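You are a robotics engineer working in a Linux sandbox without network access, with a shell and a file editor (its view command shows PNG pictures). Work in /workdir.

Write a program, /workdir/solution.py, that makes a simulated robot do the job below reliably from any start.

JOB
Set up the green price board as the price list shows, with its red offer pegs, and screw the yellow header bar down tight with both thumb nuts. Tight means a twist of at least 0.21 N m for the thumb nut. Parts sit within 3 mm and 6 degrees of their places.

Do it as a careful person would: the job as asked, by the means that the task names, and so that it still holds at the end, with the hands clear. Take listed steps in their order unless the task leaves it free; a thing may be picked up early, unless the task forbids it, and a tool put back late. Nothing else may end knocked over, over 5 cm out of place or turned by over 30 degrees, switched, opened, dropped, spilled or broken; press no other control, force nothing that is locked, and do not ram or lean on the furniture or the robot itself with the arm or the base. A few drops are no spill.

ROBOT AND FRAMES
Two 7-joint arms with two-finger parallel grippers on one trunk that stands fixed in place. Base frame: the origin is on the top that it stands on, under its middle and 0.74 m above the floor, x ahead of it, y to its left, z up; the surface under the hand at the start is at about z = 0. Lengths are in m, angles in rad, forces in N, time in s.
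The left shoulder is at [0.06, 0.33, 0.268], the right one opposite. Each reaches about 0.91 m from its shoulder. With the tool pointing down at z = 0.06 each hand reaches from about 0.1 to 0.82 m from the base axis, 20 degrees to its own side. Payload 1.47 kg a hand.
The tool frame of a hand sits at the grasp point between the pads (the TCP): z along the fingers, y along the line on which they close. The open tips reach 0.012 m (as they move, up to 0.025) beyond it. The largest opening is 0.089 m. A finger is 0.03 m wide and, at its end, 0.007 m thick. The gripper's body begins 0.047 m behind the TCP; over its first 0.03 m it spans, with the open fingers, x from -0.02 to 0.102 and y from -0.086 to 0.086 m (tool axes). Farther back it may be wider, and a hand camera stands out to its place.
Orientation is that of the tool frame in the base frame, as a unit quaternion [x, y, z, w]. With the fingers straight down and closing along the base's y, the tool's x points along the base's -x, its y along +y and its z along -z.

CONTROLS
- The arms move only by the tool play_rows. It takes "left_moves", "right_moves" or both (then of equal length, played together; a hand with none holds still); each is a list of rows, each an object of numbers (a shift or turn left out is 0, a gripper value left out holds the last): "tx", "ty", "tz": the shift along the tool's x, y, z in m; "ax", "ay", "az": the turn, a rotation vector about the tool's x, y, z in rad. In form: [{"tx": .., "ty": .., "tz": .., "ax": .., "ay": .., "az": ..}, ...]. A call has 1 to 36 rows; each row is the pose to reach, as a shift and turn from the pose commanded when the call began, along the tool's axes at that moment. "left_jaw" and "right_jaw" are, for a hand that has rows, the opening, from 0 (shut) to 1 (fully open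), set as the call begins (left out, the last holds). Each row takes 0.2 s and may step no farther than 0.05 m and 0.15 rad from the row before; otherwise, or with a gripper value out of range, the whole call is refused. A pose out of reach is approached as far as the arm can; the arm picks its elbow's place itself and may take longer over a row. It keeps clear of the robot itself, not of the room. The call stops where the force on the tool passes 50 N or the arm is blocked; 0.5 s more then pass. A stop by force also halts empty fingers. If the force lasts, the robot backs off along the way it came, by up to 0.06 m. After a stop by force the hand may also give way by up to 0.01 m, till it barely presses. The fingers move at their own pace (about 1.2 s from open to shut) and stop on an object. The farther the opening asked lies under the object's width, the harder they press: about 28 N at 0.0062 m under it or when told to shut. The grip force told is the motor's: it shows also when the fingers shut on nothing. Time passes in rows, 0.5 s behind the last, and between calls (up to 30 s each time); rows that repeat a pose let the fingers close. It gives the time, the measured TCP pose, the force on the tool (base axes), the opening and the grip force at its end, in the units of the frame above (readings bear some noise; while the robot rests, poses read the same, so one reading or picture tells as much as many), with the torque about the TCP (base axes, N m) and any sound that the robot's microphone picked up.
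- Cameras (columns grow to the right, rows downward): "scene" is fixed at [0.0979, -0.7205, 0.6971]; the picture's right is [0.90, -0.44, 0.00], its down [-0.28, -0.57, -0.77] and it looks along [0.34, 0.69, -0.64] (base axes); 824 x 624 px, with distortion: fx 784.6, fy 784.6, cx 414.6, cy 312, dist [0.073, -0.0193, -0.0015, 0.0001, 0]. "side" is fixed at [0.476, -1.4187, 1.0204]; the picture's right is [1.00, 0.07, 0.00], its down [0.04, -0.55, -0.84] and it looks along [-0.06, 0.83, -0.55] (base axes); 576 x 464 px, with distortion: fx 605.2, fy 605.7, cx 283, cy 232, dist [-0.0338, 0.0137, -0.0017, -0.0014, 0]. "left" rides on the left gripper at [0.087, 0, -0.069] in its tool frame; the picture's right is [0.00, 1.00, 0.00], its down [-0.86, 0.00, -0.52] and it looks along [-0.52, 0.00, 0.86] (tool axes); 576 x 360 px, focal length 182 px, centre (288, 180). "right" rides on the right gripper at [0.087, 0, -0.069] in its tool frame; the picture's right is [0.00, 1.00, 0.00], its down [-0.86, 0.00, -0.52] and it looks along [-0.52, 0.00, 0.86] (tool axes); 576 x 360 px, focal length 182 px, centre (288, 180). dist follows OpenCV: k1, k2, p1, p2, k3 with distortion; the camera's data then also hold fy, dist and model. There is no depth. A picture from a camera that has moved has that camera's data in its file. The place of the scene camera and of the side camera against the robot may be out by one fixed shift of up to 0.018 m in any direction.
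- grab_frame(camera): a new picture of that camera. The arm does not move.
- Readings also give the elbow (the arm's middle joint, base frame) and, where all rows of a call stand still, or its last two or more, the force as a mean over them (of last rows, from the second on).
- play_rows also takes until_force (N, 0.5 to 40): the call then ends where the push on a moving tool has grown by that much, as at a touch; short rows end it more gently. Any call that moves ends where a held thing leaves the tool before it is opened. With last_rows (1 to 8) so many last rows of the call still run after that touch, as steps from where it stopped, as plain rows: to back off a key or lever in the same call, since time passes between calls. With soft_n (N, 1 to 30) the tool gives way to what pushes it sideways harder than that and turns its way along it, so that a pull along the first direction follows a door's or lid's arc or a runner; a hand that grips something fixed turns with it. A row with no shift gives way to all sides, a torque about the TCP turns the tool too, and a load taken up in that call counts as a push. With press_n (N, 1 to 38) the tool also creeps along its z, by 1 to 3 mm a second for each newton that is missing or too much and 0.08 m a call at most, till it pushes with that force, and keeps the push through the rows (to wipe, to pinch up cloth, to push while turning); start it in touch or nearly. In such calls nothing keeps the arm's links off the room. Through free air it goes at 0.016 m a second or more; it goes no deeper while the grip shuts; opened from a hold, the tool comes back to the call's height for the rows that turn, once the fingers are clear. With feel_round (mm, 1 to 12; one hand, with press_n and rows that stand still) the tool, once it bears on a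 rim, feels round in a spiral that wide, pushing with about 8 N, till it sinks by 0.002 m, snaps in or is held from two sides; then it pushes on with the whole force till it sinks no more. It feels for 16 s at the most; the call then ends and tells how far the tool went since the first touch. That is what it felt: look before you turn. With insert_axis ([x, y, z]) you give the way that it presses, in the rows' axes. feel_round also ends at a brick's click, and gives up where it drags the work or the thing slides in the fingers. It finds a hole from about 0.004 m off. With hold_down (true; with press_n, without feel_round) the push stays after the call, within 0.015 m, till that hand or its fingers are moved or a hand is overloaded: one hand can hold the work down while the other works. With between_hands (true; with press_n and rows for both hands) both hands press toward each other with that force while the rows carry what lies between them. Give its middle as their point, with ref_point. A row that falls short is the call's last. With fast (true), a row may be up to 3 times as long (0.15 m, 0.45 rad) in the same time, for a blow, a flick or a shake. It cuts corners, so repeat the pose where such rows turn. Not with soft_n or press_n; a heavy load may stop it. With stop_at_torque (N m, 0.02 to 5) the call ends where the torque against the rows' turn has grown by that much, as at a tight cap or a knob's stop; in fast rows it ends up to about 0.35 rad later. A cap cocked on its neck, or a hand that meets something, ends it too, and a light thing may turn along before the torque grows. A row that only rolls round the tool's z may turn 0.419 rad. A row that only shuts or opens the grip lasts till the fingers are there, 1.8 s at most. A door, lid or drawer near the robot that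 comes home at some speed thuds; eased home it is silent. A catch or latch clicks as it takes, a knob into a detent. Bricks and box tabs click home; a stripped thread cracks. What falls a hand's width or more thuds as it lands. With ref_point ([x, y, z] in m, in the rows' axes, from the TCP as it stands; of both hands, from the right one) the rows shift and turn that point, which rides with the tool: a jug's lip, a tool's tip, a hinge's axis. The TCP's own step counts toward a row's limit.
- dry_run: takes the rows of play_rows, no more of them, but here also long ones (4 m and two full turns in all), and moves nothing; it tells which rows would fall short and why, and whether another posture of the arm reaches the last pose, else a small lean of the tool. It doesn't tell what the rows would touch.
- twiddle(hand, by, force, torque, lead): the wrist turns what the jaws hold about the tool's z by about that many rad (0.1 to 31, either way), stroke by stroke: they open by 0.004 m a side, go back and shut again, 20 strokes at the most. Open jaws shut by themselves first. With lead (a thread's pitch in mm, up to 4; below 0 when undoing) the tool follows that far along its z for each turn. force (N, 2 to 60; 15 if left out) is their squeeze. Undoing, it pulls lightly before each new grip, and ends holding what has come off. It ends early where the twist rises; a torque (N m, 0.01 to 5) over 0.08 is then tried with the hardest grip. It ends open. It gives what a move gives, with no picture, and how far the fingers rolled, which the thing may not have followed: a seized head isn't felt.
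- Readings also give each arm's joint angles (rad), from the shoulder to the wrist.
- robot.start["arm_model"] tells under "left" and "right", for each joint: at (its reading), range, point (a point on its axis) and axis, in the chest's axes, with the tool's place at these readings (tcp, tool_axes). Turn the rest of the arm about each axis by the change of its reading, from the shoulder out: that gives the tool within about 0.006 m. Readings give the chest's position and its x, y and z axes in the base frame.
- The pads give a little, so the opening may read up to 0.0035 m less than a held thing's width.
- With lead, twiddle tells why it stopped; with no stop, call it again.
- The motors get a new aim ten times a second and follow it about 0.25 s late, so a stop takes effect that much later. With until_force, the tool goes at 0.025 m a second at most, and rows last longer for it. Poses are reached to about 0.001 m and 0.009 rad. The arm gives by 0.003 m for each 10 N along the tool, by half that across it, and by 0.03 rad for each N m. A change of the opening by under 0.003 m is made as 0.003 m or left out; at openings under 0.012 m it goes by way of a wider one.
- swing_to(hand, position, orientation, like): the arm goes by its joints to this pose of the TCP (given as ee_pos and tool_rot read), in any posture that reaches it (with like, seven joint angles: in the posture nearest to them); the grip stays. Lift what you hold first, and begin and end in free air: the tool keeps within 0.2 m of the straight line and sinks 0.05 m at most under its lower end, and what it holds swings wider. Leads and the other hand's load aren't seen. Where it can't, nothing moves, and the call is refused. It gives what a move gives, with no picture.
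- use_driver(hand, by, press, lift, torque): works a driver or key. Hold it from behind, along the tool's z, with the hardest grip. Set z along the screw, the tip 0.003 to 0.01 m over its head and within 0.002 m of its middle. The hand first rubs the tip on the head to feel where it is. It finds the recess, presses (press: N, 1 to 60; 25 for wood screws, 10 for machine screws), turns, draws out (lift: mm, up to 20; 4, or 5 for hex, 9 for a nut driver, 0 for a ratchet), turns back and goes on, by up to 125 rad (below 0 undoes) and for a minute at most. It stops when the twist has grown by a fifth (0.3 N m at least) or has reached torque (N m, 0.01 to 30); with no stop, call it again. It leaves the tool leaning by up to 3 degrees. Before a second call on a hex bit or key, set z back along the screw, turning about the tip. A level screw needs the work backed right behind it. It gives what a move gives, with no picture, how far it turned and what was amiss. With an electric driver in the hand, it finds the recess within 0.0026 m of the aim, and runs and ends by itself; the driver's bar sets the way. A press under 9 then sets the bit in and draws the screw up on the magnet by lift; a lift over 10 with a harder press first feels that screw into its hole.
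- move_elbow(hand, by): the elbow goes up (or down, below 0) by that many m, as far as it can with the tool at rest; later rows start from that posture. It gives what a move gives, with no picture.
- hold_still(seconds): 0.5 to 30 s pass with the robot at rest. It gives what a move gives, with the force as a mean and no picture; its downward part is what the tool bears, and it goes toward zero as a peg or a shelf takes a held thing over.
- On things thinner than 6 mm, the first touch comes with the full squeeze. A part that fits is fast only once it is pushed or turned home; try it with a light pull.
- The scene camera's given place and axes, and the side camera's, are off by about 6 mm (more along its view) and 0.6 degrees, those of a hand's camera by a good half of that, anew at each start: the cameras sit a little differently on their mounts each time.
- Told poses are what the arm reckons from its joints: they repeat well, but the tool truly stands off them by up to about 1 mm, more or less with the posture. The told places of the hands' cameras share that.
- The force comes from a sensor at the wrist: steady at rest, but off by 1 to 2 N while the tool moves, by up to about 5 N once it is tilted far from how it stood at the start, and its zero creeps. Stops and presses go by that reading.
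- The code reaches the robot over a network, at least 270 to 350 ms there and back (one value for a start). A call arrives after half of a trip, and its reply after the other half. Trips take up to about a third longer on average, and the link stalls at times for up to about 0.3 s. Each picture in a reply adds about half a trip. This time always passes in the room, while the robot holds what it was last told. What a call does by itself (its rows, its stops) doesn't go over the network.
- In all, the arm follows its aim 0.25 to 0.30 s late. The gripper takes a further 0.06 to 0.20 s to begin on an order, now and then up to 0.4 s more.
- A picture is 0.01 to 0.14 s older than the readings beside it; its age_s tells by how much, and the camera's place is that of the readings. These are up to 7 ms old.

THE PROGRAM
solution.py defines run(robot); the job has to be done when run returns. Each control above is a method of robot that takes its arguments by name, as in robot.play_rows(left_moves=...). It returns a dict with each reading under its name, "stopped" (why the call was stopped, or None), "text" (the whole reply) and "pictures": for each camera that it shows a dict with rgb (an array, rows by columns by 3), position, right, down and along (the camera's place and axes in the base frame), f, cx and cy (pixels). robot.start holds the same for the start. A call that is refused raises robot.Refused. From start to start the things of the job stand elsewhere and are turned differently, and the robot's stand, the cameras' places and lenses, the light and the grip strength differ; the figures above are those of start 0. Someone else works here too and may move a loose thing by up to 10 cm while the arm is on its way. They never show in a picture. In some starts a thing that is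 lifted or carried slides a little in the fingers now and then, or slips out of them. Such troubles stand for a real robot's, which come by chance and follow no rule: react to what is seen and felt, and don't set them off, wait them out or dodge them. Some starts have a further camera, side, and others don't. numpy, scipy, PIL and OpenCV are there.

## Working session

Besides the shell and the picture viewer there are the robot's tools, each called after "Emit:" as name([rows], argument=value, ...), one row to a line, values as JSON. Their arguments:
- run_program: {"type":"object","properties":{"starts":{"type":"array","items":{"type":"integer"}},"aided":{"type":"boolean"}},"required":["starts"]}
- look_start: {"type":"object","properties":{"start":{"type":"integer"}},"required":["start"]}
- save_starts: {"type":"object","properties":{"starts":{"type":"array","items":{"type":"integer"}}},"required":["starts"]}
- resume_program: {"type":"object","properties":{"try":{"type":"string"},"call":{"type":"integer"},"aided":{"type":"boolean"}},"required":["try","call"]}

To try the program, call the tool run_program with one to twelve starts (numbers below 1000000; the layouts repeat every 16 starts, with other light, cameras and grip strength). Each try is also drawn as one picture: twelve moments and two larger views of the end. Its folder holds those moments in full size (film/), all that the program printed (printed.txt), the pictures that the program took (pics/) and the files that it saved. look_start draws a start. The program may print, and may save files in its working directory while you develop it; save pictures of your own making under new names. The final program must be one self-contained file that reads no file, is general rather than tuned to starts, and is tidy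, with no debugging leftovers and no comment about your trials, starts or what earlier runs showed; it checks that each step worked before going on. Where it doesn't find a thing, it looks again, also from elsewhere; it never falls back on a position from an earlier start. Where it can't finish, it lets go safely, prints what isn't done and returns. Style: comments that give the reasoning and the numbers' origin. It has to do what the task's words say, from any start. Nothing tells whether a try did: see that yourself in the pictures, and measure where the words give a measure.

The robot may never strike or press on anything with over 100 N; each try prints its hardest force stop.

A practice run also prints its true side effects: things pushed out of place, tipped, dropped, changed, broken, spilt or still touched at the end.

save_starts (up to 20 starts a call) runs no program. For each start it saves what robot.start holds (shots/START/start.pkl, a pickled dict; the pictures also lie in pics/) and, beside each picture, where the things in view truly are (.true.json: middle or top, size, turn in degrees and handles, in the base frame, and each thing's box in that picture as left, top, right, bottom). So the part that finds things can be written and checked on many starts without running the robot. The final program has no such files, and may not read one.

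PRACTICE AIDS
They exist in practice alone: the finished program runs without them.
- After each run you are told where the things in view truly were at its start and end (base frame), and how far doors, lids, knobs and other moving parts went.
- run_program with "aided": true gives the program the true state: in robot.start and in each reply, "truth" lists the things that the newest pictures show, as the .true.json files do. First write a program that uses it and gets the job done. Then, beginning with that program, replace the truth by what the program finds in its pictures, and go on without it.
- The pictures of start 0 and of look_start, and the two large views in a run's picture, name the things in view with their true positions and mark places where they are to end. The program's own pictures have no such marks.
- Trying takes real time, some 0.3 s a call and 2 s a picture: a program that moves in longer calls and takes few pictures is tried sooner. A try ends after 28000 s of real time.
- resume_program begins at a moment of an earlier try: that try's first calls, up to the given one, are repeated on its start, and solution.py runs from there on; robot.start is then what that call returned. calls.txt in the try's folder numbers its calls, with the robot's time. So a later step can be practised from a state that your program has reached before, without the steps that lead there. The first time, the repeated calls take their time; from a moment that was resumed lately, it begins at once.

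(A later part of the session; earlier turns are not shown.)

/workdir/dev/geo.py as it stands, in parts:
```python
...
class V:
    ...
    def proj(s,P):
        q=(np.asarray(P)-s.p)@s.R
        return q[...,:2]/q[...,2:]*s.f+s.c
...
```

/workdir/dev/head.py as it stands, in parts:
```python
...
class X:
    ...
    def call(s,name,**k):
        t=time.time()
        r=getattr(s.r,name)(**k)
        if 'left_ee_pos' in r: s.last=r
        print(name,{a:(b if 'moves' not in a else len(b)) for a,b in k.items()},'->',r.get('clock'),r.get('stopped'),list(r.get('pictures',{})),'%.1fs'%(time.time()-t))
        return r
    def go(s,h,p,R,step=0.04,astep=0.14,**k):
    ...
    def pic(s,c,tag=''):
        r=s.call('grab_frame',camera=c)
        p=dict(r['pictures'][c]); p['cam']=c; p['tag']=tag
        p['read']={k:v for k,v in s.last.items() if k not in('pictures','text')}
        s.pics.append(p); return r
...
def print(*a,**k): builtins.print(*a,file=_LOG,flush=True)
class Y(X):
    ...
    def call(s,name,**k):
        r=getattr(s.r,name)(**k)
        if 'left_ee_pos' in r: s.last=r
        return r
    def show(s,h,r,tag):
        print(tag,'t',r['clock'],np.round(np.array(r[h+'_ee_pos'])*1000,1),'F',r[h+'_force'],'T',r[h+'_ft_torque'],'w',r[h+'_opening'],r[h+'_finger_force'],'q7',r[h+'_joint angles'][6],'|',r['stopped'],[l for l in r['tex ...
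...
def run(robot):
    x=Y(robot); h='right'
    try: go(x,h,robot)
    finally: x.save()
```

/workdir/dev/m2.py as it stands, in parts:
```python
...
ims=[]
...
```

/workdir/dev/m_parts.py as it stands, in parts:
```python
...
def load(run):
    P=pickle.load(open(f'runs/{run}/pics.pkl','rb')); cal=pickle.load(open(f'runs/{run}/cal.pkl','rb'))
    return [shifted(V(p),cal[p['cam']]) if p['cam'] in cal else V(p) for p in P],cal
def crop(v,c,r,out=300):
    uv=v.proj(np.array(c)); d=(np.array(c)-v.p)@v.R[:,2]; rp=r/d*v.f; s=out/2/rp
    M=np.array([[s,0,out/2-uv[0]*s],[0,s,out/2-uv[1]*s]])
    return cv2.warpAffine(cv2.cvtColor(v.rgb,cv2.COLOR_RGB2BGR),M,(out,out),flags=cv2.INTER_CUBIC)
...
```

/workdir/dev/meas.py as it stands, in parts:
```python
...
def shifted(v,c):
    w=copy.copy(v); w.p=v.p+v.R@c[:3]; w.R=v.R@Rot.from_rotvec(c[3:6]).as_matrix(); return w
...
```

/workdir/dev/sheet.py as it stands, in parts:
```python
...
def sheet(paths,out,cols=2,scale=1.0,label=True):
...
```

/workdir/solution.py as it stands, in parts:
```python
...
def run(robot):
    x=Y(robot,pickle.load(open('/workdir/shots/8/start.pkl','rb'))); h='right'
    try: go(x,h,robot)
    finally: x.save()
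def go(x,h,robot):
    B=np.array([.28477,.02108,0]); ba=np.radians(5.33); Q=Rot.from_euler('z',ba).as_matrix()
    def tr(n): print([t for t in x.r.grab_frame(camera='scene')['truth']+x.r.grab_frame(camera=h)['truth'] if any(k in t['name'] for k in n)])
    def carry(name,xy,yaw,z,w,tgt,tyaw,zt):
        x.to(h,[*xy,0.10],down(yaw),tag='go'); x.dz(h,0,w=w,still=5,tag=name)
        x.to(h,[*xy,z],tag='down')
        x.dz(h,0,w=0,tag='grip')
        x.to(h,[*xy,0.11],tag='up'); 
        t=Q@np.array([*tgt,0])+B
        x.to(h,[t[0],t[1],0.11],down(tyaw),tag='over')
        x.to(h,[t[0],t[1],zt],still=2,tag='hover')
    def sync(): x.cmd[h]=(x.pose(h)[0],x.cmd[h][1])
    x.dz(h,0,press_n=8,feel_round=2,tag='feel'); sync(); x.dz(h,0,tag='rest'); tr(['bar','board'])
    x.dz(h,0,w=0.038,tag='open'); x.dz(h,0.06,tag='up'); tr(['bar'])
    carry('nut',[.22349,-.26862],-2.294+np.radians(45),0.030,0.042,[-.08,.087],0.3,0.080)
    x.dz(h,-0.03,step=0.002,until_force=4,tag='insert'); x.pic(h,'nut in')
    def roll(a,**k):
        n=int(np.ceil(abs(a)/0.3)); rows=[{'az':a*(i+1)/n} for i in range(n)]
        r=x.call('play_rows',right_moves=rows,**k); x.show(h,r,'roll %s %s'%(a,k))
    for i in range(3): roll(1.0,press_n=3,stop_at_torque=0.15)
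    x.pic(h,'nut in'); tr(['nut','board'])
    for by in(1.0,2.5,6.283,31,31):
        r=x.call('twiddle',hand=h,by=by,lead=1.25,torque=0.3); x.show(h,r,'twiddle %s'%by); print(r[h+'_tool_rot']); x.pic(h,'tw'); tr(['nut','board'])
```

View /workdir/view/a.png

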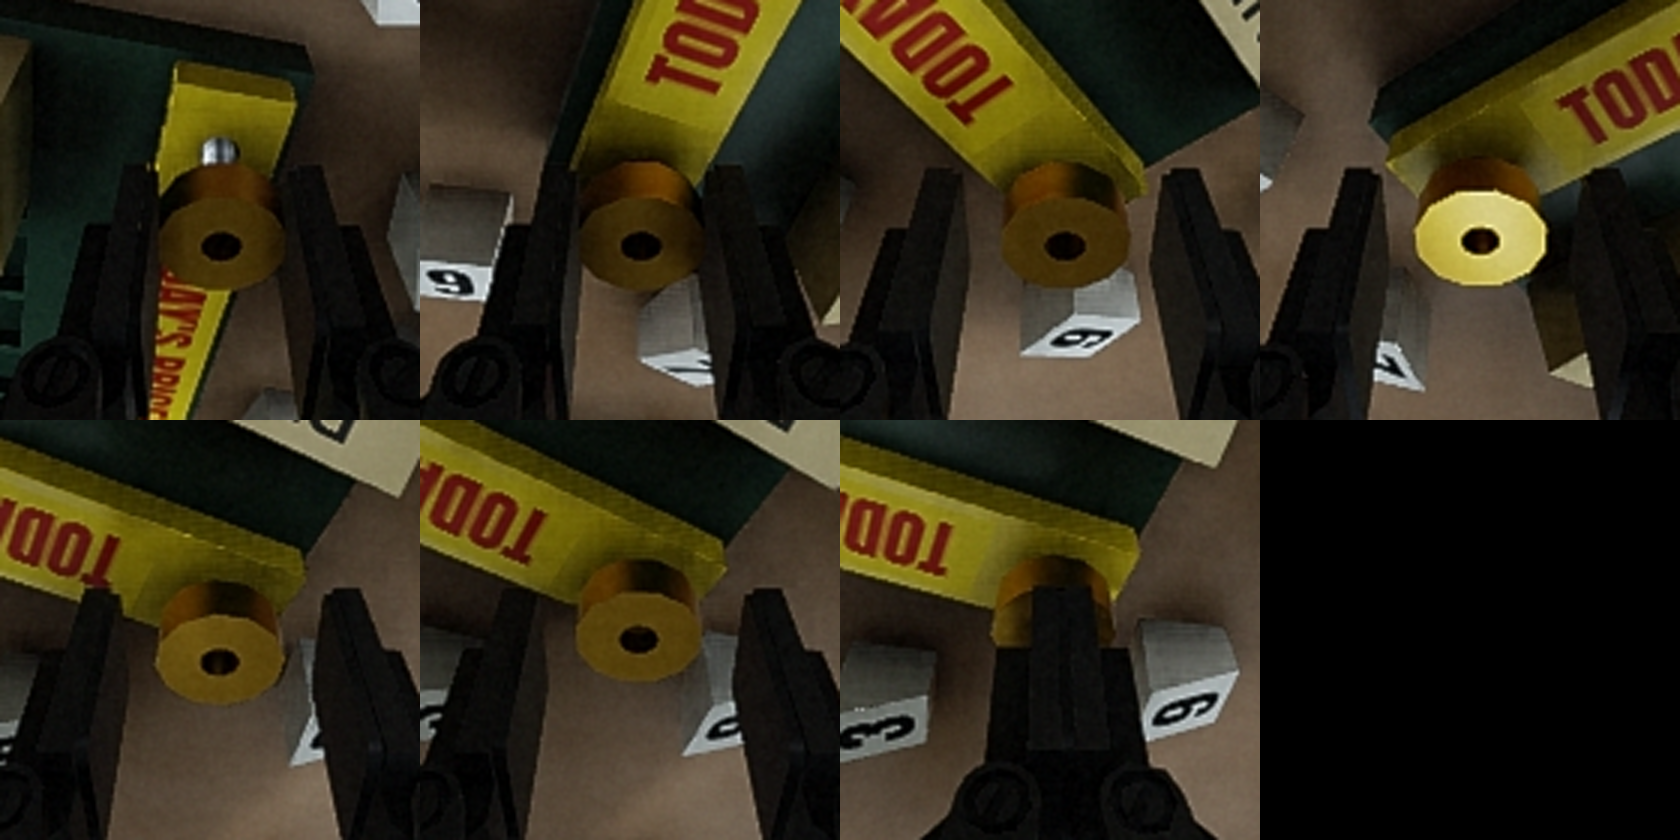

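```bash
cd /workdir; tail -28 runs/012_start8/calls.txt | tr '\n' ';'; python - <<'E'
head=open('dev/head.py').read().replace("x=Y(robot); h","x=Y(robot,pickle.load(open('/workdir/shots/8/start.pkl','rb'))); h")
body='''def go(x,h,robot):
    def tr(n): print([(t['name'],t['centre'],t['yaw']) for t in x.r.grab_frame(camera=h)['truth'] if any(k in t['name'] for k in n)])
    def roll(a,**k):
        n=max(1,int(np.ceil(abs(a)/0.4))); rows=[{'az':a*(i+1)/n} for i in range(n)]
        r=x.call('play_rows',right_moves=rows,**k); x.show(h,r,'roll %s %s'%(a,k)); return r
    roll(0,press_n=3); roll(0,press_n=3)
    for i in range(16):
        roll(0,right_jaw=0.036/0.089); roll(-np.pi); x.pic(h,'open'); roll(0,right_jaw=0); r=roll(np.pi,press_n=2,stop_at_torque=0.1)
        if r['stopped']: break
    tr(['board'])
    for i in range(8): roll(0.03)
    tr(['board'])
'''
open('solution.py','w').write(head+body)
E
```

```text
73 135.7 s play_rows;74 136.1 s grab_frame;75 137.9 s play_rows;76 139.6 s play_rows;77 141.4 s play_rows;78 141.9 s grab_frame;79 142.4 s grab_frame;80 142.9 s grab_frame;81 149.6 s twiddle;82 149.9 s grab_frame;83 150.4 s grab_frame;84 151.0 s grab_frame;85 191.2 s twiddle;86 191.6 s grab_frame;87 192.1 s grab_frame;88 192.7 s grab_frame;89 260.0 s twiddle;90 260.4 s grab_frame;91 260.9 s grab_frame;92 261.4 s grab_frame;93 328.3 s twiddle;94 328.7 s grab_frame;95 329.2 s grab_frame;96 329.7 s grab_frame;97 388.5 s twiddle;98 388.9 s grab_frame;99 389.4 s grab_frame;100 389.9 s grab_frame;
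```

Emit:
resume_program(try="runs/012_start8", call=77, aided=true)

```text
start 8: the program ran to its end; ended at 270 s after 72 calls; force stops 0; side effects: pb header is still touched; pb nut0 is still touched; picture: runs/013_start8/film.png
truly, at the start (base frame, m): price board middle [0.286, 0.022, 0.023], turned 5.0 degrees; pine name block middle [0.304, -0.154, 0.016], turned -95.0 degrees; number one block middle [0.349, 0.234, 0.016], turned -80.0 degrees; number two block middle [0.314, 0.354, 0.016], turned -58.0 degrees; number zero block middle [0.404, 0.174, 0.016], turned -98.0 degrees; offer peg middle [0.068, -0.082, 0.012], turned -153.0 degrees; softener name block middle [0.437, -0.063, 0.016], turned -84.0 degrees; number one block middle [0.296, 0.199, 0.016], turned -88.0 degrees; number seven block middle [0.13, 0.045, 0.016], turned -101.0 degrees; number five block middle [0.408, 0.262, 0.016], turned -100.0 degrees; drink mix name block middle [0.218, -0.165, 0.016], turned -56.0 degrees; number three block middle [0.22, 0.185, 0.016], turned -73.0 degrees; number four block middle [0.354, 0.18, 0.016], turned -94.0 degrees; number nine block middle [0.136, 0.131, 0.016], turned -73.0 degrees; offer peg middle [0.353, -0.217, 0.012], turned -98.0 degrees; header bar middle [0.432, -0.242, 0.006], turned -84.0 degrees
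truly, at the end (base frame, m): price board middle [0.289, 0.019, 0.023], turned 6.0 degrees; pine name block middle [0.22, 0.034, 0.031], turned 6.0 degrees; number one block middle [0.349, 0.234, 0.016], turned -80.0 degrees; number two block middle [0.314, 0.354, 0.016], turned -58.0 degrees; number zero block middle [0.404, 0.174, 0.016], turned -98.0 degrees; offer peg middle [0.068, -0.082, 0.012], turned -153.0 degrees; softener name block middle [0.437, -0.063, 0.016], turned -84.0 degrees; number one block middle [0.296, 0.199, 0.016], turned -88.0 degrees; number seven block middle [0.13, 0.045, 0.016], turned -101.0 degrees; number five block middle [0.408, 0.262, 0.016], turned -100.0 degrees; drink mix name block middle [0.218, -0.165, 0.016], turned -56.0 degrees; number three block middle [0.22, 0.185, 0.016], turned -73.0 degrees; number four block middle [0.354, 0.18, 0.016], turned -94.0 degrees; number nine block middle [0.136, 0.131, 0.016], turned -73.0 degrees; offer peg middle [0.379, -0.055, 0.023], turned -100.0 degrees; header bar middle [0.28, 0.105, 0.024], turned 5.0 degrees
```

```bash
cd /workdir; sed -e 's/the commanded pose now lies.*got//' runs/013_start8/log.txt | grep -v "right_jaw': 0.40" | cut -c1-260 | sed -e "s/'size.*//" -e "s/{.*}//"
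```

```text
roll 0  t 142.6 [200.1  99.7  68.5] F [-1.9, -0.5, 2.8] T [-0.08, -0.03, 0.01] w 0.0268 28.2 q7 1.651 | None []
roll 0  t 143.7 [200.1  99.7  68.5] F [-1.9, -0.6, 3.0] T [-0.06, -0.05, 0.0] w 0.0268 27.9 q7 1.651 | None []
roll -3.141592653589793  t 147.6 [200.8  99.8  67.3] F [-0.4, -0.2, 0.3] T [0.02, -0.05, 0.01] w 0.0364 0.1 q7 -1.489 | None []
roll 0  t 149.9 [200.7 100.   67.5] F [-0.5, 0.3, 0.2] T [0.0, -0.04, 0.0] w 0.0268 27.6 q7 -1.485 | None []
roll 3.141592653589793  t 153.5 [197.9  99.   67. ] F [-4.0, -3.8, 2.2] T [-0.07, 0.05, 0.02] w 0.0272 28.5 q7 1.592 | None []
roll -3.141592653589793  t 157.7 [200.5  99.5  67.3] F [0.1, -0.1, -0.4] T [0.02, 0.0, 0.01] w 0.0364 0.0 q7 -1.48 | None []
roll 0  t 159.9 [200.3  99.7  67.3] F [-0.6, 1.0, -0.1] T [0.05, -0.01, 0.01] w 0.0268 27.7 q7 -1.478 | None []
roll 3.141592653589793  t 162.6 [199.7  99.6  66.6] F [-2.7, -0.2, 1.2] T [0.01, 0.01, 0.02] w 0.0268 27.5 q7 1.569 | None []
roll -3.141592653589793  t 166.6 [200.9  99.7  66.4] F [-0.1, 0.2, 0.1] T [-0.04, -0.01, 0.0] w 0.0364 0.0 q7 -1.491 | None []
roll 0  t 168.5 [200.9  99.6  66.3] F [0.2, -0.5, 0.2] T [-0.05, -0.01, 0.0] w 0.0268 28.0 q7 -1.484 | None []
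roll 3.141592653589793  t 172.2 [199.7  99.4  65.4] F [-2.6, -0.3, 0.2] T [-0.02, -0.03, 0.0] w 0.0268 27.5 q7 1.58 | None []
roll -3.141592653589793  t 176.2 [200.8 100.   65.1] F [-0.4, 0.2, 0.2] T [-0.02, -0.06, 0.01] w 0.0364 0.1 q7 -1.489 | None []
roll 0  t 178.4 [201.   99.3  65.1] F [0.5, -2.5, 0.7] T [-0.06, -0.09, 0.0] w 0.0268 28.0 q7 -1.484 | None []
roll 3.141592653589793  t 182.0 [201.   99.3  64.2] F [0.5, -1.6, 2.8] T [0.04, -0.03, 0.03] w 0.0268 27.7 q7 1.583 | None []
roll -3.141592653589793  t 186.4 [200.8  99.3  63.3] F [-0.3, 0.1, 0.1] T [0.0, -0.04, 0.0] w 0.0364 0.2 q7 -1.484 | None []
roll 0  t 188.6 [201.   99.4  63.5] F [-0.1, -0.3, 0.4] T [-0.02, -0.03, 0.0] w 0.0268 28.3 q7 -1.478 | None []
roll 3.141592653589793  t 191.9 [200.8  99.3  62.8] F [0.1, -1.1, 3.1] T [0.08, 0.06, 0.03] w 0.0268 27.5 q7 1.593 | None []
roll -3.141592653589793  t 196.5 [200.5  98.9  62.3] F [-0.3, -0.1, 0.3] T [0.01, -0.03, 0.0] w 0.0364 0.2 q7 -1.482 | None []
roll 0  t 198.7 [200.7  99.1  62.3] F [-0.7, 0.5, 0.3] T [0.02, -0.04, 0.0] w 0.0272 27.5 q7 -1.478 | None []
roll 3.141592653589793  t 201.8 [201.   99.4  61.3] F [0.2, 0.2, 0.2] T [0.04, -0.01, 0.02] w 0.0272 28.3 q7 1.59 | None []
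roll -3.141592653589793  t 206.8 [200.8  99.3  60.8] F [0.0, -0.3, 0.4] T [0.04, 0.02, 0.0] w 0.0364 0.1 q7 -1.478 | None []
roll 0  t 208.9 [200.7  99.1  60.8] F [0.4, -1.1, 0.4] T [0.04, 0.02, 0.01] w 0.0268 28.6 q7 -1.473 | None []
roll 3.141592653589793  t 212.1 [201.   99.   60.1] F [0.4, -1.1, 3.2] T [0.0, -0.05, 0.0] w 0.0268 28.4 q7 1.604 | None []
roll -3.141592653589793  t 216.9 [200.6  98.9  59.6] F [-0.2, -0.3, -0.2] T [0.03, -0.01, 0.0] w 0.0364 0.0 q7 -1.473 | None []
roll 0  t 219.1 [200.8  99.   59.7] F [-0.4, -0.1, 0.1] T [0.03, -0.05, 0.0] w 0.0268 27.8 q7 -1.47 | None []
roll 3.141592653589793  t 222.2 [200.8  98.9  58.7] F [0.1, 0.3, 0.6] T [0.02, -0.04, 0.02] w 0.0268 27.8 q7 1.609 | None []
roll -3.141592653589793  t 226.8 [200.8  98.6  58.4] F [-0.2, 0.0, -0.3] T [0.01, -0.01, 0.01] w 0.036 0.0 q7 -1.475 | None []
roll 0  t 229.0 [201.   98.8  58.1] F [0.0, -0.3, 0.0] T [0.0, -0.02, 0.0] w 0.0268 28.1 q7 -1.471 | None []
roll 3.141592653589793  t 232.1 [200.7  98.7  57.1] F [-0.1, 0.6, -0.1] T [0.02, -0.08, 0.04] w 0.0268 28.4 q7 1.606 | None []
roll -3.141592653589793  t 235.9 [200.8  98.7  56.7] F [-0.4, -0.3, 0.1] T [0.05, -0.05, -0.01] w 0.036 0.0 q7 -1.47 | None []
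roll 0  t 237.9 [200.8  98.4  56.7] F [0.3, -1.5, 0.5] T [-0.01, -0.02, 0.0] w 0.0268 28.3 q7 -1.464 | None []
roll 3.141592653589793  t 240.6 [201.1  98.6  56.1] F [1.0, -0.4, 1.1] T [0.07, 0.05, -0.02] w 0.0268 27.1 q7 1.606 | None []
roll -3.141592653589793  t 244.4 [201.6  98.9  55.8] F [-0.2, 0.0, 0.2] T [0.02, -0.04, -0.01] w 0.036 0.1 q7 -1.471 | None []
roll 0  t 246.4 [201.6  98.5  55.8] F [0.3, -1.9, 0.4] T [-0.03, -0.08, 0.01] w 0.0268 27.8 q7 -1.468 | None []
roll 3.141592653589793  t 249.6 [200.4  97.8  55.3] F [-2.2, -0.1, 0.2] T [-0.21, -0.11, 0.0] w 0.0268 28.3 q7 1.62 | None []
roll -3.141592653589793  t 253.3 [200.8  98.6  55. ] F [-0.5, 0.1, 0.2] T [-0.01, -0.06, -0.02] w 0.036 0.1 q7 -1.468 | None []
roll 0  t 255.5 [201.2  98.1  55.5] F [0.5, -1.8, 1.6] T [-0.02, -0.05, -0.02] w 0.0268 27.8 q7 -1.463 | None []
roll 3.141592653589793  t 260.5 [201.1  98.1  55.2] F [0.1, -0.1, 0.9] T [0.03, -0.05, -0.04] w 0.0268 27.3 q7 1.459 | stopped in row 8 (right hand): the torque grew by the amount asked; the commanded pose is now the measur
[('price board', [0.289, 0.019, 0.023], 5.0)]
roll 0.03  t 262.1 [200.6  97.3  55.3] F [-2.4, -1.3, 0.4] T [-0.07, -0.13, 0.05] w 0.0268 27.8 q7 1.536 | None []
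roll 0.03  t 263.2 [200.6  97.4  55.3] F [-3.3, 0.1, 0.4] T [0.04, -0.08, 0.05] w 0.0268 27.4 q7 1.567 | None []
roll 0.03  t 264.2 [200.7  97.4  55.3] F [-2.6, -1.5, 0.7] T [0.08, 0.01, 0.04] w 0.0268 28.0 q7 1.599 | None []
roll 0.03  t 265.3 [200.7  97.4  55.3] F [-2.5, -1.2, 0.3] T [0.11, -0.03, 0.05] w 0.0268 28.0 q7 1.628 | None []
roll 0.03  t 266.4 [200.7  97.4  55.3] F [-2.6, -1.5, 0.4] T [0.08, 0.01, 0.08] w 0.0268 27.9 q7 1.653 | None []
roll 0.03  t 267.5 [200.8  97.4  55.3] F [-2.8, -0.6, 0.2] T [0.18, -0.01, 0.16] w 0.0268 27.8 q7 1.679 | None []
roll 0.03  t 268.6 [200.8  97.4  55.3] F [-3.1, -1.4, 0.5] T [0.08, -0.03, 0.06] w 0.0272 28.2 q7 1.721 | None []
roll 0.03  t 269.6 [200.8  97.4  55.3] F [-3.2, -0.6, 0.3] T [0.0, -0.07, 0.1] w 0.0272 28.1 q7 1.745 | None []
[('price board', [0.289, 0.019, 0.023], 6.0)]
```

```bash
cd /workdir; cat > /tmp/t.py <<'E'
import sys; sys.path.insert(0,'dev')
import m2
from m2 import *
P=pickle.load(open('runs/013_start8/pics.pkl','rb'))
cal=pickle.load(open('runs/006_start8/cal.pkl','rb'))
z=0.053
for p in P:
    v=shifted(V(p),cal['right']); v.F=v.rgb.astype(np.float32); v.M=np.zeros(v.rgb.shape[:2],bool); t=p['read']['right_ee_pos']
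    # hole centre: darkest blob near the nut middle
    uv=v.proj(np.array([t[0],t[1],z])); g=cv2.GaussianBlur(v.rgb[...,0].astype(np.float32),(0,0),1.5); u,w=np.round(uv).astype(int)
    s=g[w-8:w+9,u-8:u+9]; m=np.maximum(0,(s.min()+s.max())/2-s); yy,xx=np.mgrid[-8:9,-8:9]; c=np.array([u+(m*xx).sum()/m.sum(),w+(m*yy).sum()/m.sum()])
    d=v.ray(c); k=(np.array([0.2008,0.0995])-v.p[:2])@d[:2]/(d[:2]@d[:2]); q=v.p+k*d; z=q[2]
    print(np.round(np.array(t)*1000,1),np.round(q*1000,1))
    ims.append(crop(v,[0.2008,0.0995,0.04],0.025,250))
sheet(ims,'view/a.png',6)
E
python /tmp/t.py
```

```text
[200.8  99.8  67.3] [200.2 100.6  49.8]
[200.5  99.5  67.3] [200.1 100.9  49.9]
[200.9  99.7  66.4] [200.4 100.2  49.6]
[200.8 100.   65.1] [200.7  99.8  49.6]
[200.8  99.3  63.3] [200.8  99.5  48.9]
[200.5  98.9  62.3] [200.6  99.8  48.6]
[200.8  99.3  60.8] [200.8  99.5  47.8]
[200.6  98.9  59.6] [200.8  99.4  47.6]
[200.8  98.6  58.4] [200.8  99.5  46.9]
[200.8  98.7  56.7] [200.9  99.3  46.5]
[201.6  98.9  55.8] [201.2  98.7  46.6]
[200.8  98.6  55. ] [201.3  98.6  46.2]
```

View /workdir/view/a.png

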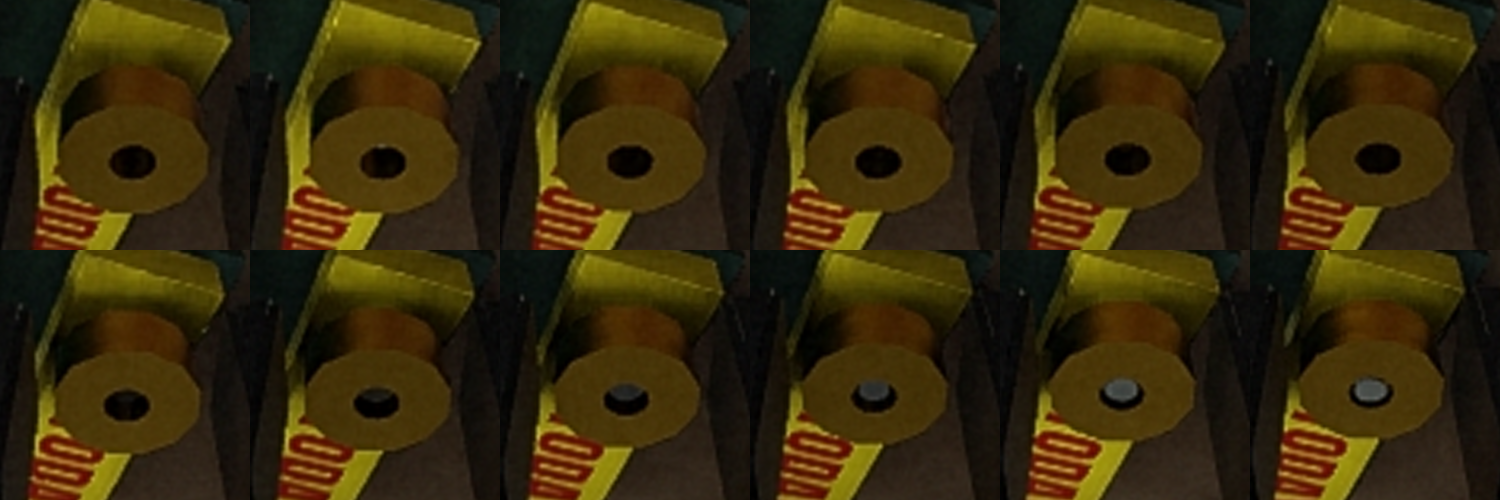

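```bash
cd /workdir; tail -12 runs/013_start8/calls.txt | tr '\n' ';'; python - <<'E'
head=open('dev/head.py').read().replace("x=Y(robot); h","x=Y(robot,pickle.load(open('/workdir/shots/8/start.pkl','rb'))); h")
body='''def go(x,h,robot):
    def tr(n): print([(t['name'],t['centre'],t['yaw']) for t in x.r.grab_frame(camera=h)['truth'] if any(k in t['name'] for k in n)])
    def roll(a,still=0,tz=0,**k):
        n=max(1,int(np.ceil(abs(a)/0.4))); rows=[{'az':a*min(1,(i+1)/n),'tz':tz} for i in range(n+still)]
        r=x.call('play_rows',right_moves=rows,**k); x.show(h,r,'roll %.2f'%(a)); return r
    roll(0,right_jaw=0.036/0.089); roll(-np.pi-0.2,tz=-0.003); x.pic(h,'open'); roll(0,right_jaw=0)
    for i in range(24):
        r=roll(0.08,still=3)
        if i%4==3: tr(['board'])
        if abs(r['right_ft_torque'][2])>0.5: break
    x.pic(h,'end')
'''
open('solution.py','w').write(head+body)
E
```

```text
138 255.5 s play_rows;139 260.5 s play_rows;140 260.8 s grab_frame;141 262.1 s play_rows;142 263.2 s play_rows;143 264.2 s play_rows;144 265.3 s play_rows;145 266.4 s play_rows;146 267.5 s play_rows;147 268.6 s play_rows;148 269.6 s play_rows;149 270.0 s grab_frame;
```

Emit:
resume_program(try="runs/013_start8", call=148, aided=true)

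```text
start 8: the program crashed; ended at 270 s after 2 calls; force stops 0; side effects: none; picture: runs/014_start8/film.png
truly, at the start (base frame, m): price board middle [0.286, 0.022, 0.023], turned 5.0 degrees; pine name block middle [0.304, -0.154, 0.016], turned -95.0 degrees; number one block middle [0.349, 0.234, 0.016], turned -80.0 degrees; number two block middle [0.314, 0.354, 0.016], turned -58.0 degrees; number zero block middle [0.404, 0.174, 0.016], turned -98.0 degrees; offer peg middle [0.068, -0.082, 0.012], turned -153.0 degrees; softener name block middle [0.437, -0.063, 0.016], turned -84.0 degrees; number one block middle [0.296, 0.199, 0.016], turned -88.0 degrees; number seven block middle [0.13, 0.045, 0.016], turned -101.0 degrees; number five block middle [0.408, 0.262, 0.016], turned -100.0 degrees; drink mix name block middle [0.218, -0.165, 0.016], turned -56.0 degrees; number three block middle [0.22, 0.185, 0.016], turned -73.0 degrees; number four block middle [0.354, 0.18, 0.016], turned -94.0 degrees; number nine block middle [0.136, 0.131, 0.016], turned -73.0 degrees; offer peg middle [0.353, -0.217, 0.012], turned -98.0 degrees; header bar middle [0.432, -0.242, 0.006], turned -84.0 degrees
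truly, at the end (base frame, m): price board middle [0.288, 0.019, 0.023], turned 6.0 degrees; pine name block middle [0.22, 0.034, 0.031], turned 6.0 degrees; number one block middle [0.349, 0.234, 0.016], turned -80.0 degrees; number two block middle [0.314, 0.354, 0.016], turned -58.0 degrees; number zero block middle [0.404, 0.174, 0.016], turned -98.0 degrees; offer peg middle [0.068, -0.082, 0.012], turned -153.0 degrees; softener name block middle [0.437, -0.063, 0.016], turned -84.0 degrees; number one block middle [0.296, 0.199, 0.016], turned -88.0 degrees; number seven block middle [0.13, 0.045, 0.016], turned -101.0 degrees; number five block middle [0.408, 0.262, 0.016], turned -100.0 degrees; drink mix name block middle [0.218, -0.165, 0.016], turned -56.0 degrees; number three block middle [0.22, 0.185, 0.016], turned -73.0 degrees; number four block middle [0.354, 0.18, 0.016], turned -94.0 degrees; number nine block middle [0.136, 0.131, 0.016], turned -73.0 degrees; offer peg middle [0.379, -0.055, 0.023], turned -100.0 degrees; header bar middle [0.279, 0.105, 0.024], turned 5.0 degrees
Traceback (most recent call last):
  File "solution.py", line 90, in run
    try: go(x,h,robot)
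         ~~^^^^^^^^^^^
  File "solution.py", line 97, in go
    roll(0,right_jaw=0.036/0.089); roll(-np.pi-0.2,tz=-0.003); x.pic(h,'open'); roll(0,right_jaw=0)
                                   ~~~~^^^^^^^^^^^^^^^^^^^^^^
  File "solution.py", line 96, in roll
    r=x.call('play_rows',right_moves=rows,**k); x.show(h,r,'roll %.2f'%(a)); return r
  File "solution.py", line 69, in call
    r=getattr(s.r,name)(**k)
Refused: row 1 steps farther than a row can; nothing moved
```

```bash
cd /workdir; sed -e 's/the commanded pose now lies.*got//' runs/014_start8/log.txt | cut -c1-260
```

```text
roll 0.00 t 269.4 [200.8  97.6  55.3] F [-0.3, 0.2, 0.3] T [-0.01, -0.03, 0.0] w 0.036 0.1 q7 1.836 | None []
```

```bash
cd /workdir; sed -i 's/roll(-np.pi-0.2,tz=-0.003);/roll(0,tz=-0.003); roll(-np.pi-0.2);/' solution.py
```

```text
(no output)
```

Emit:
resume_program(try="runs/013_start8", call=148, aided=true)

```text
start 8: the program ran to its end; ended at 319 s after 36 calls; force stops 0; side effects: pb nut0 is still touched; picture: runs/015_start8/film.png
truly, at the start (base frame, m): price board middle [0.286, 0.022, 0.023], turned 5.0 degrees; pine name block middle [0.304, -0.154, 0.016], turned -95.0 degrees; number one block middle [0.349, 0.234, 0.016], turned -80.0 degrees; number two block middle [0.314, 0.354, 0.016], turned -58.0 degrees; number zero block middle [0.404, 0.174, 0.016], turned -98.0 degrees; offer peg middle [0.068, -0.082, 0.012], turned -153.0 degrees; softener name block middle [0.437, -0.063, 0.016], turned -84.0 degrees; number one block middle [0.296, 0.199, 0.016], turned -88.0 degrees; number seven block middle [0.13, 0.045, 0.016], turned -101.0 degrees; number five block middle [0.408, 0.262, 0.016], turned -100.0 degrees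; drink mix name block middle [0.218, -0.165, 0.016], turned -56.0 degrees; number three block middle [0.22, 0.185, 0.016], turned -73.0 degrees; number four block middle [0.354, 0.18, 0.016], turned -94.0 degrees; number nine block middle [0.136, 0.131, 0.016], turned -73.0 degrees; offer peg middle [0.353, -0.217, 0.012], turned -98.0 degrees; header bar middle [0.432, -0.242, 0.006], turned -84.0 degrees
truly, at the end (base frame, m): price board middle [0.288, 0.019, 0.023], turned 6.0 degrees; pine name block middle [0.22, 0.034, 0.031], turned 6.0 degrees; number one block middle [0.349, 0.234, 0.016], turned -80.0 degrees; number two block middle [0.314, 0.354, 0.016], turned -58.0 degrees; number zero block middle [0.404, 0.174, 0.016], turned -98.0 degrees; offer peg middle [0.068, -0.082, 0.012], turned -153.0 degrees; softener name block middle [0.437, -0.063, 0.016], turned -84.0 degrees; number one block middle [0.296, 0.199, 0.016], turned -88.0 degrees; number seven block middle [0.13, 0.045, 0.016], turned -101.0 degrees; number five block middle [0.408, 0.262, 0.016], turned -100.0 degrees; drink mix name block middle [0.218, -0.165, 0.016], turned -56.0 degrees; number three block middle [0.22, 0.185, 0.016], turned -73.0 degrees; number four block middle [0.354, 0.18, 0.016], turned -94.0 degrees; number nine block middle [0.136, 0.131, 0.016], turned -73.0 degrees; offer peg middle [0.379, -0.055, 0.023], turned -100.0 degrees; header bar middle [0.279, 0.105, 0.024], turned 5.0 degrees
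```

```bash
cd /workdir; sed -e 's/the commanded pose now lies.*got//' runs/015_start8/log.txt | cut -c1-260
```

```text
roll 0.00 t 269.4 [200.8  97.6  55.3] F [-0.3, 0.2, 0.3] T [-0.01, -0.03, 0.0] w 0.036 0.1 q7 1.836 | None []
roll 0.00 t 270.4 [200.7  97.3  58.5] F [-0.3, -0.4, 0.7] T [0.05, -0.03, 0.0] w 0.036 0.1 q7 1.836 | None []
roll -3.34 t 273.1 [200.7  97.5  58.6] F [-0.1, -0.4, -0.1] T [0.07, -0.01, -0.01] w 0.036 0.1 q7 -1.511 | None []
roll 0.00 t 275.4 [200.7  97.3  58.6] F [0.3, -1.5, 0.3] T [0.0, -0.02, 0.0] w 0.0276 27.5 q7 -1.506 | None []
roll 0.08 t 277.0 [200.7  97.3  58.6] F [0.2, -1.0, 0.5] T [0.04, -0.03, -0.04] w 0.0276 28.2 q7 -1.429 | None []
roll 0.08 t 278.7 [200.6  97.2  58.6] F [-0.5, -0.1, 0.4] T [-0.15, -0.07, 0.11] w 0.0272 27.6 q7 -1.356 | None []
roll 0.08 t 280.4 [200.6  97.3  58.6] F [-0.2, -1.2, 1.2] T [0.05, 0.03, 0.17] w 0.0272 27.5 q7 -1.279 | None []
roll 0.08 t 282.1 [200.7  97.3  58.5] F [0.3, -0.9, 0.5] T [0.03, 0.04, 0.18] w 0.0276 28.1 q7 -1.204 | None []
[('price board', [0.288, 0.019, 0.023], 6.0)]
roll 0.08 t 284.3 [200.4  97.2  58.5] F [-0.6, -0.1, 0.3] T [0.03, 0.0, 0.16] w 0.0276 28.0 q7 -1.115 | None []
roll 0.08 t 286.0 [201.2  97.5  58.5] F [0.8, -0.6, 0.3] T [-0.02, -0.07, 0.15] w 0.0279 28.3 q7 -1.04 | None []
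roll 0.08 t 287.6 [200.5  97.5  58.6] F [0.2, -3.8, 1.4] T [0.04, -0.06, 0.12] w 0.0279 27.8 q7 -0.962 | None []
roll 0.08 t 289.3 [200.5  97.5  58.6] F [-3.2, -0.6, 0.6] T [0.08, -0.05, 0.03] w 0.0276 27.9 q7 -0.88 | None []
[('price board', [0.288, 0.019, 0.023], 6.0)]
roll 0.08 t 291.5 [200.9  97.4  58.7] F [0.4, -2.1, 0.7] T [0.09, 0.02, 0.05] w 0.0272 28.4 q7 -0.794 | None []
roll 0.08 t 293.2 [200.3  97.6  58.7] F [-0.6, -2.8, 1.0] T [-0.03, -0.05, 0.18] w 0.0272 28.1 q7 -0.726 | None []
roll 0.08 t 294.9 [201.2  97.2  58.4] F [-1.0, -3.5, 1.1] T [-0.04, 0.0, 0.18] w 0.0276 27.9 q7 -0.646 | None []
roll 0.08 t 296.6 [200.8  97.5  58.4] F [-1.1, -3.5, 0.8] T [-0.02, 0.01, 0.16] w 0.0279 28.0 q7 -0.567 | None []
[('price board', [0.289, 0.019, 0.023], 6.0)]
roll 0.08 t 298.8 [200.7  97.4  58.4] F [-0.2, -0.7, 0.2] T [0.0, -0.01, 0.1] w 0.0279 27.8 q7 -0.476 | None []
roll 0.08 t 300.4 [200.7  97.4  58.4] F [0.2, -0.3, 0.3] T [0.01, 0.01, 0.1] w 0.0279 27.9 q7 -0.398 | None []
roll 0.08 t 302.1 [200.4  97.6  58.4] F [-0.5, -0.2, 0.3] T [0.0, 0.01, -0.03] w 0.0276 28.0 q7 -0.314 | None []
roll 0.08 t 303.8 [200.5  97.5  58.4] F [-0.5, -0.4, 0.4] T [0.05, 0.02, 0.13] w 0.0272 28.1 q7 -0.237 | None []
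[('price board', [0.289, 0.019, 0.023], 6.0)]
roll 0.08 t 306.0 [200.5  97.5  58.4] F [0.1, 0.6, 0.2] T [0.04, -0.1, 0.21] w 0.0272 28.4 q7 -0.162 | None []
roll 0.08 t 307.7 [200.5  97.5  58.4] F [0.0, 0.3, 0.1] T [-0.01, 0.01, 0.19] w 0.0276 27.8 q7 -0.08 | None []
roll 0.08 t 309.3 [200.4  97.7  58.4] F [-0.1, -0.3, 0.3] T [0.05, 0.05, 0.1] w 0.0279 28.3 q7 -0.002 | None []
roll 0.08 t 311.0 [200.4  97.7  58.4] F [-0.3, 0.0, 0.0] T [0.07, -0.15, 0.12] w 0.0279 28.3 q7 0.079 | None []
[('price board', [0.289, 0.019, 0.023], 6.0)]
roll 0.08 t 313.2 [200.3  97.8  58.3] F [-0.2, -0.2, 0.3] T [0.09, -0.15, 0.07] w 0.0276 27.6 q7 0.162 | None []
roll 0.08 t 314.9 [200.4  97.7  58.3] F [-0.6, -0.8, 0.8] T [-0.02, 0.02, -0.03] w 0.0276 28.5 q7 0.246 | None []
roll 0.08 t 316.6 [200.4  97.8  58.3] F [-0.4, -0.2, 0.6] T [-0.01, -0.1, 0.21] w 0.0268 27.9 q7 0.321 | None []
roll 0.08 t 318.3 [200.4  97.9  58.3] F [0.0, -0.5, 0.8] T [0.05, -0.05, 0.33] w 0.0272 28.1 q7 0.393 | None []
[('price board', [0.289, 0.019, 0.023], 6.0)]
```

```bash
cd /workdir; tail -3 runs/015_start8/calls.txt | tr '\n' ';'; python - <<'E'
s=open('solution.py').read()
s=s[:s.index("    roll(0,right_jaw=0.036")]+'''    def turn(a,step,**k):
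        n=int(np.ceil(a/step)); r=x.call('play_rows',right_moves=[{'az':a*(i+1)/n} for i in range(n)],**k); x.show(h,r,'turn %s %s %s'%(a,step,k))
    roll(0,right_jaw=0.036/0.089); roll(-1.57); roll(0,right_jaw=0)
    for T,step in((0.25,0.03),(0.35,0.03),(0.45,0.03),(0.6,0.03),(0.35,0.1),(0.5,0.1)):
        turn(0.6,step,stop_at_torque=T); r=x.call('hold_still',seconds=2); x.show(h,r,'still'); roll(0,right_jaw=0.036/0.089); roll(-0.3); roll(0,right_jaw=0); tr(['board'])
    for T in(0.25,0.4,0.6):
        r=x.call('twiddle',hand=h,by=0.6,torque=T,force=60); x.show(h,r,'twiddle %s'%T); tr(['board'])
'''
open('solution.py','w').write(s)
E
```

```text
182 318.3 s play_rows;183 318.6 s grab_frame;184 319.1 s grab_frame;
```

Emit:
resume_program(try="runs/015_start8", call=182, aided=true)

```text
start 8: the program ran to its end; ended at 410 s after 45 calls; force stops 0; side effects: none; picture: runs/016_start8/film.png
truly, at the start (base frame, m): price board middle [0.286, 0.022, 0.023], turned 5.0 degrees; pine name block middle [0.304, -0.154, 0.016], turned -95.0 degrees; number one block middle [0.349, 0.234, 0.016], turned -80.0 degrees; number two block middle [0.314, 0.354, 0.016], turned -58.0 degrees; number zero block middle [0.404, 0.174, 0.016], turned -98.0 degrees; offer peg middle [0.068, -0.082, 0.012], turned -153.0 degrees; softener name block middle [0.437, -0.063, 0.016], turned -84.0 degrees; number one block middle [0.296, 0.199, 0.016], turned -88.0 degrees; number seven block middle [0.13, 0.045, 0.016], turned -101.0 degrees; number five block middle [0.408, 0.262, 0.016], turned -100.0 degrees; drink mix name block middle [0.218, -0.165, 0.016], turned -56.0 degrees; number three block middle [0.22, 0.185, 0.016], turned -73.0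 degrees; number four block middle [0.354, 0.18, 0.016], turned -94.0 degrees; number nine block middle [0.136, 0.131, 0.016], turned -73.0 degrees; offer peg middle [0.353, -0.217, 0.012], turned -98.0 degrees; header bar middle [0.432, -0.242, 0.006], turned -84.0 degrees
truly, at the end (base frame, m): price board middle [0.289, 0.019, 0.023], turned 6.0 degrees; pine name block middle [0.22, 0.034, 0.031], turned 6.0 degrees; number one block middle [0.349, 0.234, 0.016], turned -80.0 degrees; number two block middle [0.314, 0.354, 0.016], turned -58.0 degrees; number zero block middle [0.404, 0.174, 0.016], turned -98.0 degrees; offer peg middle [0.068, -0.082, 0.012], turned -153.0 degrees; softener name block middle [0.437, -0.063, 0.016], turned -84.0 degrees; number one block middle [0.296, 0.199, 0.016], turned -88.0 degrees; number seven block middle [0.13, 0.045, 0.016], turned -101.0 degrees; number five block middle [0.408, 0.262, 0.016], turned -100.0 degrees; drink mix name block middle [0.218, -0.165, 0.016], turned -56.0 degrees; number three block middle [0.22, 0.185, 0.016], turned -73.0 degrees; number four block middle [0.354, 0.18, 0.016], turned -94.0 degrees; number nine block middle [0.136, 0.131, 0.016], turned -73.0 degrees; offer peg middle [0.379, -0.055, 0.023], turned -100.0 degrees; header bar middle [0.279, 0.105, 0.024], turned 5.0 degrees
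```

```bash
cd /workdir; sed -e 's/the commanded pose.*//' runs/016_start8/log.txt | grep -v "w 0.036"| cut -c1-360
```

```text
roll 0.00 t 323.1 [200.5  97.5  58.1] F [-0.6, -1.9, 0.7] T [-0.08, -0.11, 0.01] w 0.0276 27.8 q7 -1.162 | None []
turn 0.6 0.03 {'stop_at_torque': 0.25} t 324.5 [200.4  97.6  58.1] F [-0.8, 0.0, 0.3] T [-0.02, -0.1, -0.04] w 0.0276 27.3 q7 -1.143 | stopped in row 3 (right hand): the torque grew by the amount asked; 
still t 327.4 [200.4  97.6  58.1] F [-0.9, -0.4, 0.6] T [0.15, -0.13, 0.14] w 0.0276 28.1 q7 -1.148 | None []
roll 0.00 t 329.4 [200.4  97.6  58.1] F [-0.8, 0.1, 0.2] T [0.0, -0.12, 0.0] w 0.0356 0.1 q7 -1.148 | None []
roll -0.30 t 330.5 [200.5  97.5  57.9] F [-0.3, -0.5, -0.2] T [0.08, -0.04, 0.01] w 0.0356 0.0 q7 -1.445 | None []
roll 0.00 t 332.2 [200.4  97.6  57.9] F [-0.1, -1.2, 0.8] T [0.17, 0.05, -0.07] w 0.0279 27.3 q7 -1.442 | None []
[('price board', [0.289, 0.019, 0.023], 6.0)]
turn 0.6 0.03 {'stop_at_torque': 0.35} t 336.0 [199.9  97.6  57.8] F [0.3, -1.0, 1.2] T [-0.05, 0.08, 0.01] w 0.0272 28.8 q7 -1.18 | stopped in row 10 (right hand): the torque grew by the amount asked; 
still t 338.9 [199.9  97.6  57.8] F [0.0, -1.5, 0.7] T [0.24, 0.01, 0.11] w 0.0272 28.0 q7 -1.183 | None []
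roll 0.00 t 343.1 [200.   97.5  57.6] F [0.2, -1.0, 0.1] T [0.21, 0.04, -0.02] w 0.0279 28.1 q7 -1.48 | None []
[('price board', [0.289, 0.019, 0.023], 6.0)]
turn 0.6 0.03 {'stop_at_torque': 0.45} t 349.7 [199.9  97.8  57.5] F [-0.2, -0.3, 0.6] T [0.01, -0.06, 0.13] w 0.0279 27.5 q7 -0.885 | None []
still t 352.5 [199.9  97.8  57.4] F [-0.3, -0.7, 1.1] T [-0.09, -0.02, -0.05] w 0.0279 28.3 q7 -0.881 | None []
roll 0.00 t 356.4 [200.2  97.6  58.3] F [0.1, -0.8, 0.8] T [-0.12, -0.02, 0.01] w 0.0272 28.4 q7 -1.182 | None []
[('price board', [0.289, 0.019, 0.023], 6.0)]
turn 0.6 0.03 {'stop_at_torque': 0.6} t 362.2 [200.2  97.7  58.3] F [-0.5, 3.1, 0.4] T [0.01, -0.01, 0.36] w 0.0276 28.1 q7 -0.595 | None []
still t 365.0 [200.2  97.7  58.3] F [-0.6, 4.3, 0.1] T [0.02, -0.04, 0.13] w 0.0276 28.1 q7 -0.59 | None []
roll 0.00 t 366.3 [200.3  97.4  58. ] F [-0.2, 0.1, 0.3] T [-0.01, -0.03, 0.01] w 0.0356 0.1 q7 -0.585 | None []
roll -0.30 t 367.4 [200.1  97.6  58. ] F [-0.6, -0.1, 0.0] T [0.02, -0.09, 0.0] w 0.0356 0.0 q7 -0.883 | None []
roll 0.00 t 368.9 [200.   97.7  58. ] F [-0.7, 1.6, -0.1] T [-0.05, -0.14, 0.02] w 0.0279 28.0 q7 -0.883 | None []
[('price board', [0.288, 0.019, 0.023], 6.0)]
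turn 0.6 0.1 {'stop_at_torque': 0.35} t 371.1 [200.4  97.7  57.9] F [0.8, -1.4, 0.8] T [0.06, -0.07, 0.02] w 0.0272 27.3 q7 -0.616 | stopped in row 5 (right hand): the torque grew by the amount asked; 
still t 374.0 [200.3  97.7  57.9] F [2.1, -3.2, 1.7] T [0.09, -0.07, 0.08] w 0.0272 27.9 q7 -0.618 | None []
roll 0.00 t 378.2 [201.2  97.5  58. ] F [-0.5, -1.4, 0.2] T [0.09, -0.04, 0.05] w 0.0279 28.0 q7 -0.927 | None []
[('price board', [0.288, 0.019, 0.023], 6.0)]
turn 0.6 0.1 {'stop_at_torque': 0.5} t 381.2 [201.3  96.8  57.8] F [-1.3, -2.6, 0.9] T [-0.04, 0.02, 0.09] w 0.0279 27.4 q7 -0.332 | None []
still t 384.0 [201.4  96.9  57.8] F [-1.6, -2.5, 0.4] T [-0.01, -0.07, 0.01] w 0.0279 27.5 q7 -0.33 | None []
roll 0.00 t 388.4 [201.1  97.4  58.4] F [-0.8, -2.4, 1.0] T [0.01, 0.04, 0.0] w 0.0272 27.7 q7 -0.621 | None []
[('price board', [0.288, 0.019, 0.023], 6.0)]
twiddle 0.25 t 395.4 [201.1  97.2  58.2] F [-0.3, 0.2, -0.1] T [-0.02, -0.05, -0.01] w 0.0416 0.1 q7 -0.044 | None ['fingers rolled: 0.593', 'strokes: 1']
[('price board', [0.288, 0.019, 0.023], 6.0)]
twiddle 0.4 t 402.4 [201.3  97.3  58.2] F [-0.4, -0.5, 0.1] T [0.08, -0.06, 0.0] w 0.042 0.1 q7 0.557 | None ['fingers rolled: 0.593', 'strokes: 1']
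[('price board', [0.289, 0.019, 0.023], 6.0)]
twiddle 0.6 t 409.4 [200.6  97.5  58.2] F [-0.2, 0.3, 0.1] T [-0.03, -0.04, 0.0] w 0.042 0.1 q7 1.161 | None ['fingers rolled: 0.593', 'strokes: 1']
[('price board', [0.289, 0.019, 0.023], 6.0)]
```

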